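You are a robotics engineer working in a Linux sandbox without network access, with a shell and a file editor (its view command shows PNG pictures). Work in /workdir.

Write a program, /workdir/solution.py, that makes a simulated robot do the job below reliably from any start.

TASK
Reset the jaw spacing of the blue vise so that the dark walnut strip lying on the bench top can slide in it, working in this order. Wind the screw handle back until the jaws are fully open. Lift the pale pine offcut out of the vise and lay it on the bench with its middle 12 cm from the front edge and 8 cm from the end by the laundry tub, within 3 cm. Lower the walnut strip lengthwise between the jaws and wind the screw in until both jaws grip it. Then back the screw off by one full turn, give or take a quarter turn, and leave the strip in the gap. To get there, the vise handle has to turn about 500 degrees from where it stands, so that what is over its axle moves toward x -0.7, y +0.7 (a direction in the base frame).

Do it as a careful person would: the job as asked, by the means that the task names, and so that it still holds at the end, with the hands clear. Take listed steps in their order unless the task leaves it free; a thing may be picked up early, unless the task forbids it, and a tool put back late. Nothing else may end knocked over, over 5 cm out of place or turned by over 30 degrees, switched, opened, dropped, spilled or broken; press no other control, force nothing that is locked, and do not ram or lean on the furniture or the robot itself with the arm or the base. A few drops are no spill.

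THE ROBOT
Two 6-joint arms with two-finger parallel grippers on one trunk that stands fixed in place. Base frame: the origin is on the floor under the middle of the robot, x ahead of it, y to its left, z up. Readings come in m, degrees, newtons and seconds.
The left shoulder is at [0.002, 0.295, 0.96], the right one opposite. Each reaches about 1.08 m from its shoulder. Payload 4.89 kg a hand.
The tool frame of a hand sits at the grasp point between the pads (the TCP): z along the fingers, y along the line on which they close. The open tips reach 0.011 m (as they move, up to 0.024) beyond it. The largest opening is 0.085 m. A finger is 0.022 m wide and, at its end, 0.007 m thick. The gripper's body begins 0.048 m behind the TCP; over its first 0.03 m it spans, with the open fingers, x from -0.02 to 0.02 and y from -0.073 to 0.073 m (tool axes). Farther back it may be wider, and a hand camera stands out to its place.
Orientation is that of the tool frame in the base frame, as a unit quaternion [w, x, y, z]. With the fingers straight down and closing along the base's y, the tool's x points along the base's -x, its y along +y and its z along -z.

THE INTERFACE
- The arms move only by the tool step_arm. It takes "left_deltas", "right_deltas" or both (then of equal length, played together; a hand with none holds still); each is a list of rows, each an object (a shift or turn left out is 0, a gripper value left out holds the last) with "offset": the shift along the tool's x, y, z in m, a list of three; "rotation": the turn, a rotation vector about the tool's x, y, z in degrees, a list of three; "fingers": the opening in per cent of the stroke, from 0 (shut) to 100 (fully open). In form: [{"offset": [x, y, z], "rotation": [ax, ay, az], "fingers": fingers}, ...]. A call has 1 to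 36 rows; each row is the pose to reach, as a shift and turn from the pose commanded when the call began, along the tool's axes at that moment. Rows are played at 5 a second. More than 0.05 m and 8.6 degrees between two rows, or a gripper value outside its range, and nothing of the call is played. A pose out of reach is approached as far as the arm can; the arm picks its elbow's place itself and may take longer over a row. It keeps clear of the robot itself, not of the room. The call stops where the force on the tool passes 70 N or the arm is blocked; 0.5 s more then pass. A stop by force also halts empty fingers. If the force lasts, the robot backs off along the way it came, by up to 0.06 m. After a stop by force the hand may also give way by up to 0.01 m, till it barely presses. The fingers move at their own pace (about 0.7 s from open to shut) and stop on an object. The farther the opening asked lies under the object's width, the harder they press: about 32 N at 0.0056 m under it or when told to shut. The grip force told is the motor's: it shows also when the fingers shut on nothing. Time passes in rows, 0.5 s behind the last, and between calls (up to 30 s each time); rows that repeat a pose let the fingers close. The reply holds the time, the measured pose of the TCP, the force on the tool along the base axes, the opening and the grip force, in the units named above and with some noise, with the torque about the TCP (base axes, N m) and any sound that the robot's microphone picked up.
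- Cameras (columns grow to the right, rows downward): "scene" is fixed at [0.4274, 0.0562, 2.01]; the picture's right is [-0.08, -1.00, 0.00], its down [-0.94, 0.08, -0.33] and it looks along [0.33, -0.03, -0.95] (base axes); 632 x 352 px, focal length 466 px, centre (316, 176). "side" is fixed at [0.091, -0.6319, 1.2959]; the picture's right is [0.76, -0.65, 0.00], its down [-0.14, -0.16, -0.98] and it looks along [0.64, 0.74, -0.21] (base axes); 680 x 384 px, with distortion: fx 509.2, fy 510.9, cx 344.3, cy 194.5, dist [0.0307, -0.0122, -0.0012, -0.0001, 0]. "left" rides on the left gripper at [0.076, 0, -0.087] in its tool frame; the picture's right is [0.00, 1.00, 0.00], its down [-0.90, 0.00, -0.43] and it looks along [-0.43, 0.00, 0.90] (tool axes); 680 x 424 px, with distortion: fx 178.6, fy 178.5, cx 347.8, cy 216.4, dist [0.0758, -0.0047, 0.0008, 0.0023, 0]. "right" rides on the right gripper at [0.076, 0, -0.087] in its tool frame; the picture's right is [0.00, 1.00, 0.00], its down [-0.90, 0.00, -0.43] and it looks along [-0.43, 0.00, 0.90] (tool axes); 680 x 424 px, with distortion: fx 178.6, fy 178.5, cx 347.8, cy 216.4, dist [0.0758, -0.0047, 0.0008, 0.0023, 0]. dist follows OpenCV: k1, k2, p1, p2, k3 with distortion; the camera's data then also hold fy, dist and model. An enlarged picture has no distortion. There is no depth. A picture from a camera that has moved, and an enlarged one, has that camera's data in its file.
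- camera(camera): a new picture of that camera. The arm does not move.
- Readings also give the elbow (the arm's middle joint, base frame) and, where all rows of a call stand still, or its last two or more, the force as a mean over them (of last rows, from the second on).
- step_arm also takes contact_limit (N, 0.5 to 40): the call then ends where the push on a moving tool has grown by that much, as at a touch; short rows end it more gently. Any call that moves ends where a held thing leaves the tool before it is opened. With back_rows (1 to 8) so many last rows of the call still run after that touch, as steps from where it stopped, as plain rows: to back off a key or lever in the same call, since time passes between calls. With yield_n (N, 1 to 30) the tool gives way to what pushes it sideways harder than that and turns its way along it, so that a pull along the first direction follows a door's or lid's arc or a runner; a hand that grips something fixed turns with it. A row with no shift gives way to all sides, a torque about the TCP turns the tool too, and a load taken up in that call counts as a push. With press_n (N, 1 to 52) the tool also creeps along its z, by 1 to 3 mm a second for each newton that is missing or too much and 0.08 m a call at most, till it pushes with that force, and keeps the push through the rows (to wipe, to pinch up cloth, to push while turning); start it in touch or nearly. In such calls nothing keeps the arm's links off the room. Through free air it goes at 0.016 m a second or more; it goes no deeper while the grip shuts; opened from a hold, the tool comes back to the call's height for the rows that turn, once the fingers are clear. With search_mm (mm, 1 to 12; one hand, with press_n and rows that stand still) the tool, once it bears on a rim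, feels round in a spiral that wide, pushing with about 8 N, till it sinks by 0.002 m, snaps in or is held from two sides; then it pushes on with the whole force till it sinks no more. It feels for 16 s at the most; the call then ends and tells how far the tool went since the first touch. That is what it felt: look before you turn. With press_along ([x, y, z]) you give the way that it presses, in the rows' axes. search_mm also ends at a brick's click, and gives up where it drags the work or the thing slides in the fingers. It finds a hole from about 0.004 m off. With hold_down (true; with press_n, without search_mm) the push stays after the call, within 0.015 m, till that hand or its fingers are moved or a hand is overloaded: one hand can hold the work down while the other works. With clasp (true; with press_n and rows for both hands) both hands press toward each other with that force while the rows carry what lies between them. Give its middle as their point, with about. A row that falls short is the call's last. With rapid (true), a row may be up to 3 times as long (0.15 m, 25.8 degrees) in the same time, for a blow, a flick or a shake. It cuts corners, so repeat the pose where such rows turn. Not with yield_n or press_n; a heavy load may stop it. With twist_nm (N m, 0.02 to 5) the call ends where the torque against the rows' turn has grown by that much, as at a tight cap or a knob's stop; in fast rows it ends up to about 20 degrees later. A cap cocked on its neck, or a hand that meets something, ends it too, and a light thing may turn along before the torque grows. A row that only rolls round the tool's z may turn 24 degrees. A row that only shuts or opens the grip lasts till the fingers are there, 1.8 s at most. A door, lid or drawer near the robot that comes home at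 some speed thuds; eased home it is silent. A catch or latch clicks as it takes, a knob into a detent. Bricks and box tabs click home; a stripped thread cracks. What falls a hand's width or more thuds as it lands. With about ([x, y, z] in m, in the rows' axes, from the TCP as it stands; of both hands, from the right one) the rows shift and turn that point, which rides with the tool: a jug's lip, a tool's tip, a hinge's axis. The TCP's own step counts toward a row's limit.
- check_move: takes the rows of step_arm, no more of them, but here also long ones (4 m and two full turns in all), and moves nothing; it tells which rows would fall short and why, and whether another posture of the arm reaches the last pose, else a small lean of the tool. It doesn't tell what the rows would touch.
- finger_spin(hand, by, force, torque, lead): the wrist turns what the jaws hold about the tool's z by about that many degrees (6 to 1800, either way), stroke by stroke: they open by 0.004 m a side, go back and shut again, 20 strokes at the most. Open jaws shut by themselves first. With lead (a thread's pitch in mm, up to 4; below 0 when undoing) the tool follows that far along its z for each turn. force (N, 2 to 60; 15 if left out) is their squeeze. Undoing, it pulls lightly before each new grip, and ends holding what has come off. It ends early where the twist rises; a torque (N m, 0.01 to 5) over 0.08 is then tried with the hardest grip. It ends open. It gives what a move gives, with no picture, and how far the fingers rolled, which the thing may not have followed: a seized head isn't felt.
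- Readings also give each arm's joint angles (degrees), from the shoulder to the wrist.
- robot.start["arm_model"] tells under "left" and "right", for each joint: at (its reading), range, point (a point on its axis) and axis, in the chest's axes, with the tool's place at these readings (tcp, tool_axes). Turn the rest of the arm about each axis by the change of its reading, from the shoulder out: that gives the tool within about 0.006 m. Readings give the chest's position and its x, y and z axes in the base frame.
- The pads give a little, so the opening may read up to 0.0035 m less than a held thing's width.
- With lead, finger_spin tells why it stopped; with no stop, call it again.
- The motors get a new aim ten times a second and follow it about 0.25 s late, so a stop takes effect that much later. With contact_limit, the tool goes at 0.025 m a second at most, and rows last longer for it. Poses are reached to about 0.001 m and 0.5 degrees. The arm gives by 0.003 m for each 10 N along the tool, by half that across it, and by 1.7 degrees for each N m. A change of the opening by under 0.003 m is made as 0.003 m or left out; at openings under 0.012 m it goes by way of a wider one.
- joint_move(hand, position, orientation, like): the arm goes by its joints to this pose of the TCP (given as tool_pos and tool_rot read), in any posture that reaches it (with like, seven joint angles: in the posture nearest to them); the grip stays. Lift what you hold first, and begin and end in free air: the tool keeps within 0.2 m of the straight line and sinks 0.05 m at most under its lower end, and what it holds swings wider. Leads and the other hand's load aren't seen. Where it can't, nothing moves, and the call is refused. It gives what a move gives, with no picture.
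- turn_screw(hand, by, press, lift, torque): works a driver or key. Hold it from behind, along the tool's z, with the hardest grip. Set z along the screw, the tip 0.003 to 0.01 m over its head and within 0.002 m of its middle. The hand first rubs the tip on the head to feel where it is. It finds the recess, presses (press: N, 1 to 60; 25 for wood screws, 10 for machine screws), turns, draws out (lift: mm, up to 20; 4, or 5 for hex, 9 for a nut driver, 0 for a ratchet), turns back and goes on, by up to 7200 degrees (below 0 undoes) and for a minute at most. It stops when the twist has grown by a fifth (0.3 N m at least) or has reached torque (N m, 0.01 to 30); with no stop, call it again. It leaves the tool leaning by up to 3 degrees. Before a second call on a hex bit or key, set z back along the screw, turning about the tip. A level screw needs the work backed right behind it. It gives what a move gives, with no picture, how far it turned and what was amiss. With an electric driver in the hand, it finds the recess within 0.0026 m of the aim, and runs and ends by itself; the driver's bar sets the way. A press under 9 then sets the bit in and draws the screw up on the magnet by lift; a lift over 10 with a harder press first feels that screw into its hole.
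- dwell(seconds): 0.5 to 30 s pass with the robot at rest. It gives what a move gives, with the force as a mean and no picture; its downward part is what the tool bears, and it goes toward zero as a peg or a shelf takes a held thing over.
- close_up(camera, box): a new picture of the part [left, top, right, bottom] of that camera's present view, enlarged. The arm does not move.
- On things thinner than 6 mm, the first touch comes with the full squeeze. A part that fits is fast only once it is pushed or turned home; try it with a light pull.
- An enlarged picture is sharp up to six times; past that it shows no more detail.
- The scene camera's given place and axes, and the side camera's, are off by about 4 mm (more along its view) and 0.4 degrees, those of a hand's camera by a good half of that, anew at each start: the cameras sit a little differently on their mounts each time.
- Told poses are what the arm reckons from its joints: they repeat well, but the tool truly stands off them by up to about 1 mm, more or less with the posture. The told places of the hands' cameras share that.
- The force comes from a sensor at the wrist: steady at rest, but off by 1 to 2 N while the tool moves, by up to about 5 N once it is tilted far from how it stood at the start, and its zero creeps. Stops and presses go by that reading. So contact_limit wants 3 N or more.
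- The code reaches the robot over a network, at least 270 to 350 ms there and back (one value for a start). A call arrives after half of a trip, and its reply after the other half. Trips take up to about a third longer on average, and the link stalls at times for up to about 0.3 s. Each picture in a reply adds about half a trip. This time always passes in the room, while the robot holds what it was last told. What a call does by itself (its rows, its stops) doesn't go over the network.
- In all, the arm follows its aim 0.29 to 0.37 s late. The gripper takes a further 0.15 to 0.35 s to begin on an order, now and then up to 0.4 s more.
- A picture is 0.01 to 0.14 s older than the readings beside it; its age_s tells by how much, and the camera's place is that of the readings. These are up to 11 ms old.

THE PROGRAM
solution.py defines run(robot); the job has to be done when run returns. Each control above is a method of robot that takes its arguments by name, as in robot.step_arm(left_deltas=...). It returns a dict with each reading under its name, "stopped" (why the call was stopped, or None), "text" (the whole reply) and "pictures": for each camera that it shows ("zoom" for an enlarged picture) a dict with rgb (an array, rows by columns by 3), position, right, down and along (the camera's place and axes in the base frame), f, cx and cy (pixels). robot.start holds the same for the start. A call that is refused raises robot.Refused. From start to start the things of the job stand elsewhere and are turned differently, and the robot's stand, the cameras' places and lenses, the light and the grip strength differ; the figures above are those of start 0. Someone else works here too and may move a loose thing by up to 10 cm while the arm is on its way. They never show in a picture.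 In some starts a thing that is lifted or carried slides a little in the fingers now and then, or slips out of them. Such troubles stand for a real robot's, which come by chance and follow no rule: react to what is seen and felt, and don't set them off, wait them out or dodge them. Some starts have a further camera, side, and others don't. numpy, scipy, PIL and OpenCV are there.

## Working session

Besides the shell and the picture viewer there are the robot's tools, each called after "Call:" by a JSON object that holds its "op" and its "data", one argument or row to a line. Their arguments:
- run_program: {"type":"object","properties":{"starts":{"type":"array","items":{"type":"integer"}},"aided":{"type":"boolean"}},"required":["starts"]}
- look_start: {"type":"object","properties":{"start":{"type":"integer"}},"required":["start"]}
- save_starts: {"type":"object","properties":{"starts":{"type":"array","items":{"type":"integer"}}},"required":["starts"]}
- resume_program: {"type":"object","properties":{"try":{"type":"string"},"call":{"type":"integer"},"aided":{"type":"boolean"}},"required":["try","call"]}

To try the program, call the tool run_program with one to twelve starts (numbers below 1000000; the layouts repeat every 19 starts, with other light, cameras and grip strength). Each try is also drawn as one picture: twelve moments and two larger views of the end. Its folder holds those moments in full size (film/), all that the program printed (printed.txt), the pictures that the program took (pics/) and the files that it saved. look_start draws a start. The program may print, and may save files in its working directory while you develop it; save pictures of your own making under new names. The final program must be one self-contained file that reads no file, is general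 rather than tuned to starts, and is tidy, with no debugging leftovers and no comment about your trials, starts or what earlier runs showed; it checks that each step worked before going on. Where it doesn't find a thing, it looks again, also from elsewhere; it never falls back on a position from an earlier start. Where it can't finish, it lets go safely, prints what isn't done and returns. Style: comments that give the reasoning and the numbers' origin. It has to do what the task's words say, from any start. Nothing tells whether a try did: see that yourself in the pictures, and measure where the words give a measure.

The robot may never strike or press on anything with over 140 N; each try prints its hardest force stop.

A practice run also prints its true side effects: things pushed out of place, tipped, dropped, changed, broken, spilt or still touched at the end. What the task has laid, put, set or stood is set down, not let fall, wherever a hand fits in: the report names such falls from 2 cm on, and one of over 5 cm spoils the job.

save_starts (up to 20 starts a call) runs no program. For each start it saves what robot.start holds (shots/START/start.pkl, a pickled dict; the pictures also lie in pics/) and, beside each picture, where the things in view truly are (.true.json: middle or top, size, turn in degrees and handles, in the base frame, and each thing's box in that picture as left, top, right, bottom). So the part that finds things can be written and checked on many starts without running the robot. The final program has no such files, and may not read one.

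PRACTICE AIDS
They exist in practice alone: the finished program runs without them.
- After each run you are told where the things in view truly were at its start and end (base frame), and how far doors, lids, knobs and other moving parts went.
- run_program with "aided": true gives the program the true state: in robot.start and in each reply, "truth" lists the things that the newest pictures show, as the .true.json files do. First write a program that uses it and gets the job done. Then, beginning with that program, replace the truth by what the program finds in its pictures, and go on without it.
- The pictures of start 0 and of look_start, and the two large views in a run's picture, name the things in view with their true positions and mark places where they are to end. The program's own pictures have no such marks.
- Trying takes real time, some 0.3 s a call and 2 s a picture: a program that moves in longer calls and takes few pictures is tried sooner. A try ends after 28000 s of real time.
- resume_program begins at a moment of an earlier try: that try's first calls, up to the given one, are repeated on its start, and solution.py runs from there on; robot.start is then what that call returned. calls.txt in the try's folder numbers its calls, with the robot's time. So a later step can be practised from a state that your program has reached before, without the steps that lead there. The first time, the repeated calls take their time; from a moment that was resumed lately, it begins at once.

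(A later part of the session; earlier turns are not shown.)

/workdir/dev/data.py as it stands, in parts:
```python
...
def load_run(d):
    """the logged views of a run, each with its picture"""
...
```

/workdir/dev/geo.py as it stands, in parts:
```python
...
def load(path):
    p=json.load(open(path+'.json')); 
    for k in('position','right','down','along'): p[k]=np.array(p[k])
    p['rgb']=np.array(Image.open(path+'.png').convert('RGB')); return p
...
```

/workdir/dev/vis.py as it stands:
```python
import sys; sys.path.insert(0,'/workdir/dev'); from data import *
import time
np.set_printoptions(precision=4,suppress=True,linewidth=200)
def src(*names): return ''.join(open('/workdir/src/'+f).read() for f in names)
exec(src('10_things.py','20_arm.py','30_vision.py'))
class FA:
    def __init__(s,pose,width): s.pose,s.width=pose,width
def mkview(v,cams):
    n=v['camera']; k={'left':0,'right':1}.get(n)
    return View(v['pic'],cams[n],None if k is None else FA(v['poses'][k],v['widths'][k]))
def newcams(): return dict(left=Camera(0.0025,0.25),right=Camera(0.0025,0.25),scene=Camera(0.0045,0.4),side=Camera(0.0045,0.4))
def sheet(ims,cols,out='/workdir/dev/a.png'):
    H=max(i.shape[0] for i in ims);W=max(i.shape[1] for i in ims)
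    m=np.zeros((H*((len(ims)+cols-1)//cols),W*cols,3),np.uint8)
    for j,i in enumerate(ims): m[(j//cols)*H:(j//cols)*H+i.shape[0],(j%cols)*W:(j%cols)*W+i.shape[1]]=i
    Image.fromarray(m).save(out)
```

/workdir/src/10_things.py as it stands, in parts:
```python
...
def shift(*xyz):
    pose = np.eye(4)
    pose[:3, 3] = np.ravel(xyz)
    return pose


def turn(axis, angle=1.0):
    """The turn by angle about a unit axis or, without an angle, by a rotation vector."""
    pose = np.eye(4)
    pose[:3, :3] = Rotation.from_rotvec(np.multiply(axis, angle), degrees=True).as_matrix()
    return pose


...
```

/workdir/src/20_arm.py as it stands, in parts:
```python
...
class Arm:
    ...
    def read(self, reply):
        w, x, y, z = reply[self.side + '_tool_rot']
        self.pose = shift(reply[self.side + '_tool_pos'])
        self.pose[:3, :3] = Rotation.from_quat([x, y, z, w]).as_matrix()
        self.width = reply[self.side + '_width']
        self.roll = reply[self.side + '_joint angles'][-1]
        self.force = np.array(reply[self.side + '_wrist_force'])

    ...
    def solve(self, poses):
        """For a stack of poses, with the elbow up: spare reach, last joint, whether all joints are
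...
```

View /workdir/dev/a.png

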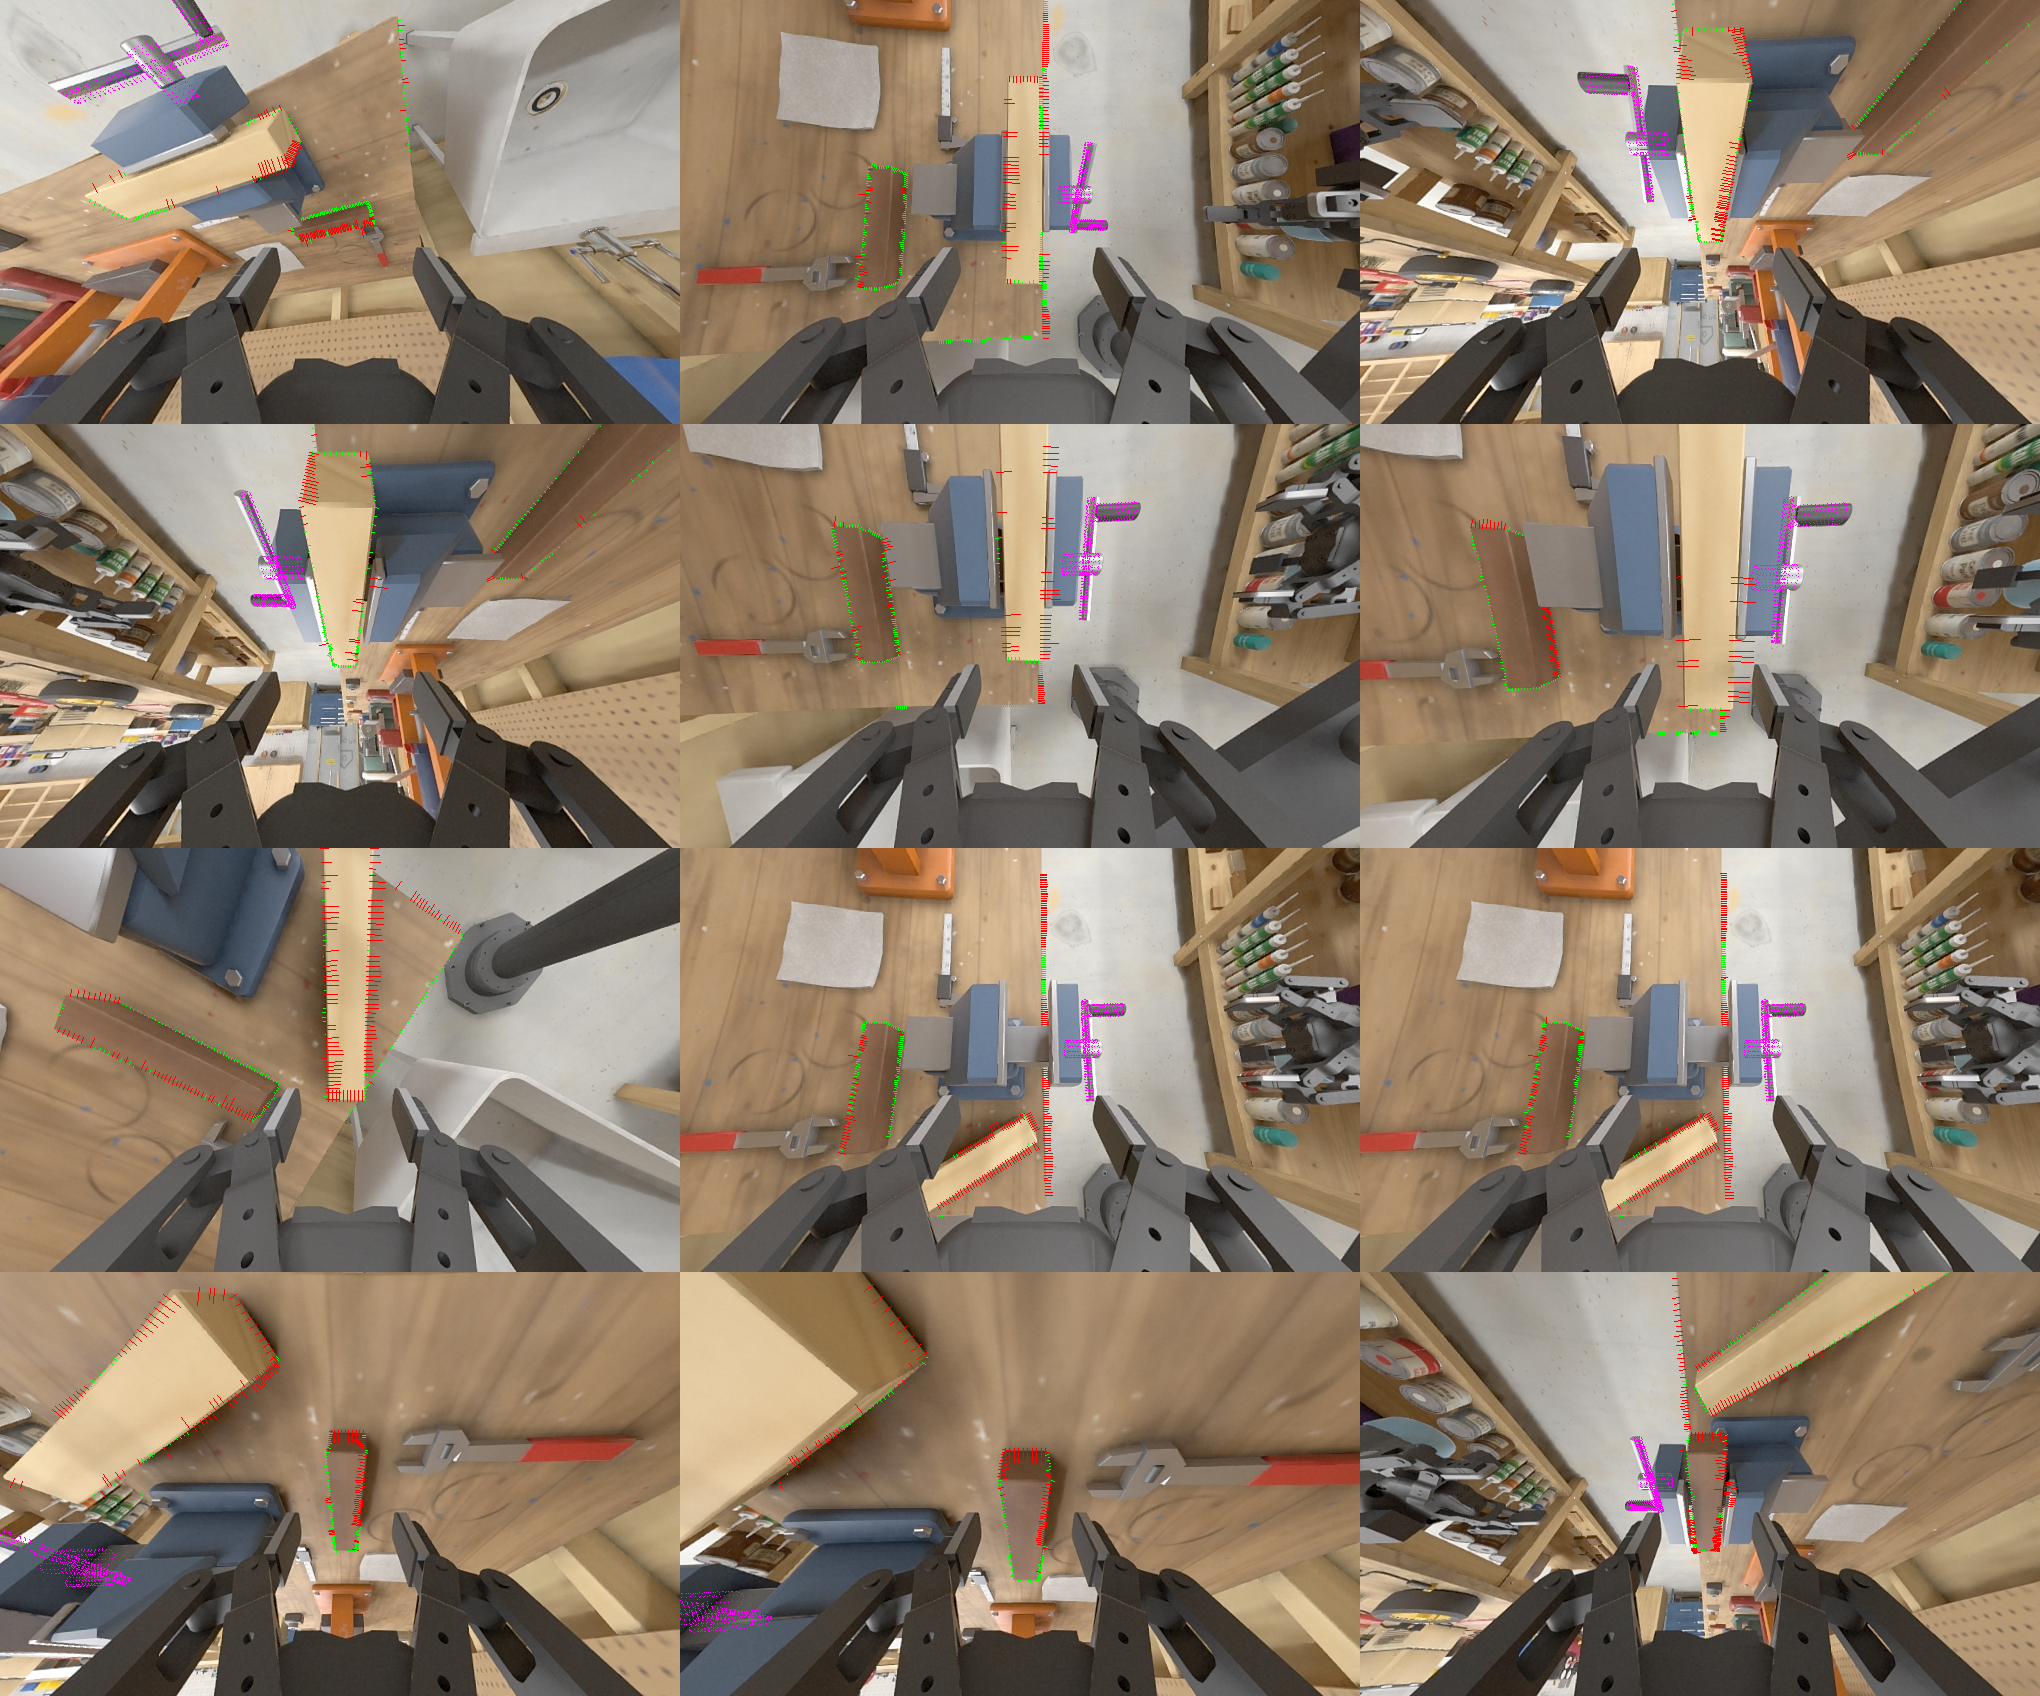

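```bash
cd /workdir; cat > dev/t5.py <<'E'
exec(open('/workdir/dev/vis.py').read())
for run in sorted(glob.glob('runs/015*'))+['runs/014_start1']:
    L=load_run(run); print(run)
    for v in L:
        if v['camera']=='left' and .03<v['widths'][0]<.045:
            for n in ('pine offcut','walnut offcut'):
                x=v['T'].get(n)
                if x:
                    h=np.linalg.solve(v['poses'][0],shift(x['centre'])@turn(Z,x['yaw']))
                    if abs(h[1,3])<.01: print('  ',n[:4],os.path.basename(v['file']),h[:3,3]*1e3,'yaw %.2f'%np.degrees(np.arcsin(h[1,0])),x['yaw'],x['tilt'],'v=%.4f'%((x['centre'][0]+x['centre'][1])/2**.5), 'ydir',(turn(Z,45)@v['poses'][0])[:3,1].round(2))
        if v['tag'] in('clamp','back_off') and 'walnut offcut' in v['T'] and v['camera']=='left':
            x=v['T']['walnut offcut']; print('   ',v['tag'],x['centre'],x['yaw'],'v=%.4f'%((x['centre'][0]+x['centre'][1])/2**.5))
E
python3 dev/t5.py
```

```text
runs/015_start1
   pine 077_left.png [77.5802  0.1199 29.2068] yaw -0.09 135.0 0 v=0.5438 ydir [ 0. -1.  0.]
   pine 081_left.png [76.0706 -0.0717 34.2839] yaw -0.12 75.0 4 v=0.6406 ydir [-0.86 -0.5  -0.01]
   pine 083_left.png [76.7642  0.3221 34.784 ] yaw 0.02 75.0 0 v=0.6392 ydir [-0.87 -0.5  -0.01]
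   waln 104_left.png [-75.4596   0.6259  43.29  ] yaw 0.20 10.0 4 v=0.8591 ydir [-0.82  0.58  0.  ]
   waln 106_left.png [-74.924    0.3482  43.0762] yaw -0.15 -45.0 0 v=0.5501 ydir [-0.  1. -0.]
   waln 109_left.png [-74.9805   0.1858  43.6013] yaw -0.16 -45.0 0 v=0.5494 ydir [-0.  1.  0.]
    clamp [0.887, -0.104, 1.019] -45.0 v=0.5537
    back_off [0.883, -0.108, 1.019] -45.0 v=0.5480
runs/015_start2
   pine 076_left.png [78.2688  0.0641 28.6652] yaw -0.22 135.0 0 v=0.5445 ydir [ 0. -1. -0.]
   pine 080_left.png [76.6129 -0.0445 29.8609] yaw -0.08 75.0 0 v=0.6406 ydir [-0.87 -0.5  -0.  ]
   pine 082_left.png [76.7242  0.2711 29.3731] yaw -0.08 75.0 0 v=0.6406 ydir [-0.87 -0.5  -0.  ]
   waln 104_left.png [-78.8377   1.0973  37.67  ] yaw -0.21 135.0 0 v=0.7814 ydir [0. 1. 0.]
   waln 106_left.png [-78.9693   1.3809  38.1414] yaw -0.21 135.0 0 v=0.5494 ydir [0. 1. 0.]
   waln 109_left.png [-79.1185   1.3505  38.1759] yaw -0.15 135.0 0 v=0.5494 ydir [0. 1. 0.]
    clamp [0.887, -0.104, 1.019] 135.0 v=0.5537
    back_off [0.883, -0.108, 1.019] 135.0 v=0.5480
runs/015_start4
   pine 079_left.png [77.0309 -0.0003 29.043 ] yaw 0.01 135.0 0 v=0.5438 ydir [-0.   -1.    0.01]
   pine 083_left.png [76.3652  0.3477 28.7792] yaw -0.14 75.0 0 v=0.6413 ydir [-0.86 -0.5   0.  ]
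   pine 085_left.png [76.4149  0.7936 28.8058] yaw -0.23 75.0 0 v=0.6399 ydir [-0.86 -0.5   0.  ]
   waln 114_left.png [-49.4979   0.0371  53.0982] yaw -0.18 -141.0 0 v=0.8605 ydir [-0.99  0.11  0.  ]
   waln 117_left.png [-48.6628   0.0289  53.77  ] yaw -0.06 135.0 0 v=0.5487 ydir [0. 1. 0.]
   waln 119_left.png [-48.7309   0.2709  53.0242] yaw -0.07 135.0 1 v=0.5494 ydir [0. 1. 0.]
    clamp [0.879, -0.095, 1.019] 135.0 v=0.5544
    back_off [0.874, -0.099, 1.019] 135.0 v=0.5480
runs/014_start1
   pine 078_left.png [78.5461  0.0075 28.2882] yaw 0.18 135.0 0 v=0.5431 ydir [-0. -1.  0.]
   pine 082_left.png [76.8317 -0.0572 33.8154] yaw -0.04 75.0 4 v=0.6399 ydir [-0.87 -0.5  -0.  ]
   pine 084_left.png [77.7562  0.2745 33.0938] yaw -0.04 75.0 0 v=0.6392 ydir [-0.87 -0.5  -0.  ]
   pine 131_left.png [-109.8077   -6.6315   20.5016] yaw -49.97 75.0 0 v=0.6392 ydir [ 0.94 -0.34  0.  ]
   waln 131_left.png [66.6039  0.0011 27.4979] yaw 0.03 25.0 0 v=0.7990 ydir [ 0.94 -0.34  0.  ]
```

```bash
cd /workdir; ls shots/3 shots/3/pics; python3 - <<'E'
exec(open('/workdir/dev/vis.py').read())
ims=[]
for s in (0,7,14,11):
    st=pickle.load(open(f'shots/{s}/start.pkl','rb'))
    ims+=[st['pictures'][c]['rgb'] for c in('scene','left','right')]
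sheet(ims,3)
for s in range(19):
    st=pickle.load(open(f'shots/{s}/start.pkl','rb')); p=st['pictures']['scene']
    print(s,list(st['pictures']),np.round(p['position'],2),p['f'],p['rgb'].shape,np.round(st['left_tool_pos'],2),np.round(st['right_tool_pos'],2),st['chest position'])
E
```

```text
shots/3:
pics
start.pkl

shots/3/pics:
000_left.json
000_left.png
000_left.true.json
000_right.json
000_right.png
000_right.true.json
000_scene.json
000_scene.png
000_scene.true.json
000_side.json
000_side.png
000_side.true.json
0 ['scene', 'right', 'left', 'side'] [0.43 0.06 2.01] 466.2 (352, 632, 3) [0.37 0.13 1.3 ] [ 0.34 -0.18  1.32] [0.0002, -0.0001, 0.9599]
1 ['scene', 'right', 'left', 'side'] [0.64 0.14 2.04] 483.6 (352, 632, 3) [0.36 0.13 1.26] [ 0.49 -0.28  1.26] [-0.0, 0.0001, 0.9598]
2 ['scene', 'right', 'left', 'side'] [ 0.41 -0.03  2.  ] 459.9 (352, 632, 3) [0.35 0.16 1.31] [ 0.41 -0.24  1.29] [-0.0001, 0.0002, 0.96]
3 ['scene', 'right', 'left', 'side'] [0.26 0.07 2.13] 483.6 (352, 632, 3) [0.35 0.16 1.28] [ 0.35 -0.64  1.26] [0.0001, -0.0001, 0.9601]
4 ['scene', 'right', 'left', 'side'] [0.64 0.11 2.03] 483.6 (352, 632, 3) [0.37 0.13 1.32] [ 0.44 -0.17  1.22] [0.0001, 0.0001, 0.9601]
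5 ['scene', 'right', 'left', 'side'] [0.64 0.12 2.02] 483.6 (352, 632, 3) [0.36 0.14 1.28] [ 0.42 -0.22  1.26] [0.0001, -0.0002, 0.9599]
6 ['scene', 'right', 'left', 'side'] [0.38 0.17 1.99] 483.6 (352, 632, 3) [0.37 0.12 1.24] [ 0.34 -0.19  1.32] [-0.0, 0.0, 0.9599]
7 ['scene', 'right', 'left', 'side'] [0.59 0.27 1.98] 472.8 (352, 632, 3) [0.36 0.14 1.27] [ 0.35 -0.16  1.27] [-0.0001, 0.0001, 0.96]
8 ['scene', 'right', 'left', 'side'] [ 0.58 -0.06  2.  ] 419.4 (352, 632, 3) [0.42 0.22 1.27] [ 0.36 -0.15  1.33] [0.0, 0.0, 0.9601]
9 ['scene', 'right', 'left', 'side'] [0.51 0.14 2.  ] 483.6 (352, 632, 3) [0.37 0.13 1.29] [ 0.44 -0.17  1.22] [-0.0, 0.0, 0.96]
10 ['scene', 'right', 'left', 'side'] [0.53 0.05 2.06] 462.4 (352, 632, 3) [0.37 0.12 1.28] [ 0.34 -0.2   1.31] [-0.0001, -0.0001, 0.9599]
11 ['scene', 'right', 'left', 'side'] [0.64 0.24 2.02] 483.6 (352, 632, 3) [0.42 0.22 1.26] [ 0.36 -0.14  1.31] [0.0002, 0.0001, 0.9601]
12 ['scene', 'right', 'left', 'side'] [ 0.53 -0.05  2.01] 433.6 (352, 632, 3) [0.35 0.17 1.33] [ 0.42 -0.22  1.27] [-0.0001, -0.0001, 0.9602]
13 ['scene', 'right', 'left', 'side'] [0.62 0.1  2.04] 483.6 (352, 632, 3) [0.35 0.17 1.33] [ 0.42 -0.21  1.26] [0.0001, 0.0, 0.96]
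14 ['scene', 'right', 'left', 'side'] [0.36 0.1  1.98] 473.0 (352, 632, 3) [0.37 0.13 1.29] [ 0.33 -0.21  1.31] [0.0001, 0.0, 0.9599]
15 ['scene', 'right', 'left', 'side'] [0.41 0.24 1.96] 483.6 (352, 632, 3) [0.36 0.15 1.27] [ 0.37 -0.13  1.32] [0.0, -0.0001, 0.9603]
16 ['scene', 'right', 'left', 'side'] [ 0.42 -0.16  1.94] 458.8 (352, 632, 3) [0.44 0.17 1.25] [ 0.43 -0.2   1.27] [0.0001, -0.0, 0.9601]
17 ['scene', 'right', 'left', 'side'] [ 0.44 -0.16  1.97] 452.1 (352, 632, 3) [0.45 0.15 1.24] [ 0.35 -0.16  1.33] [0.0001, -0.0002, 0.96]
18 ['scene', 'right', 'left', 'side'] [ 0.53 -0.09  1.98] 457.5 (352, 632, 3) [0.46 0.13 1.22] [ 0.36 -0.15  1.3 ] [0.0, 0.0003, 0.96]
```

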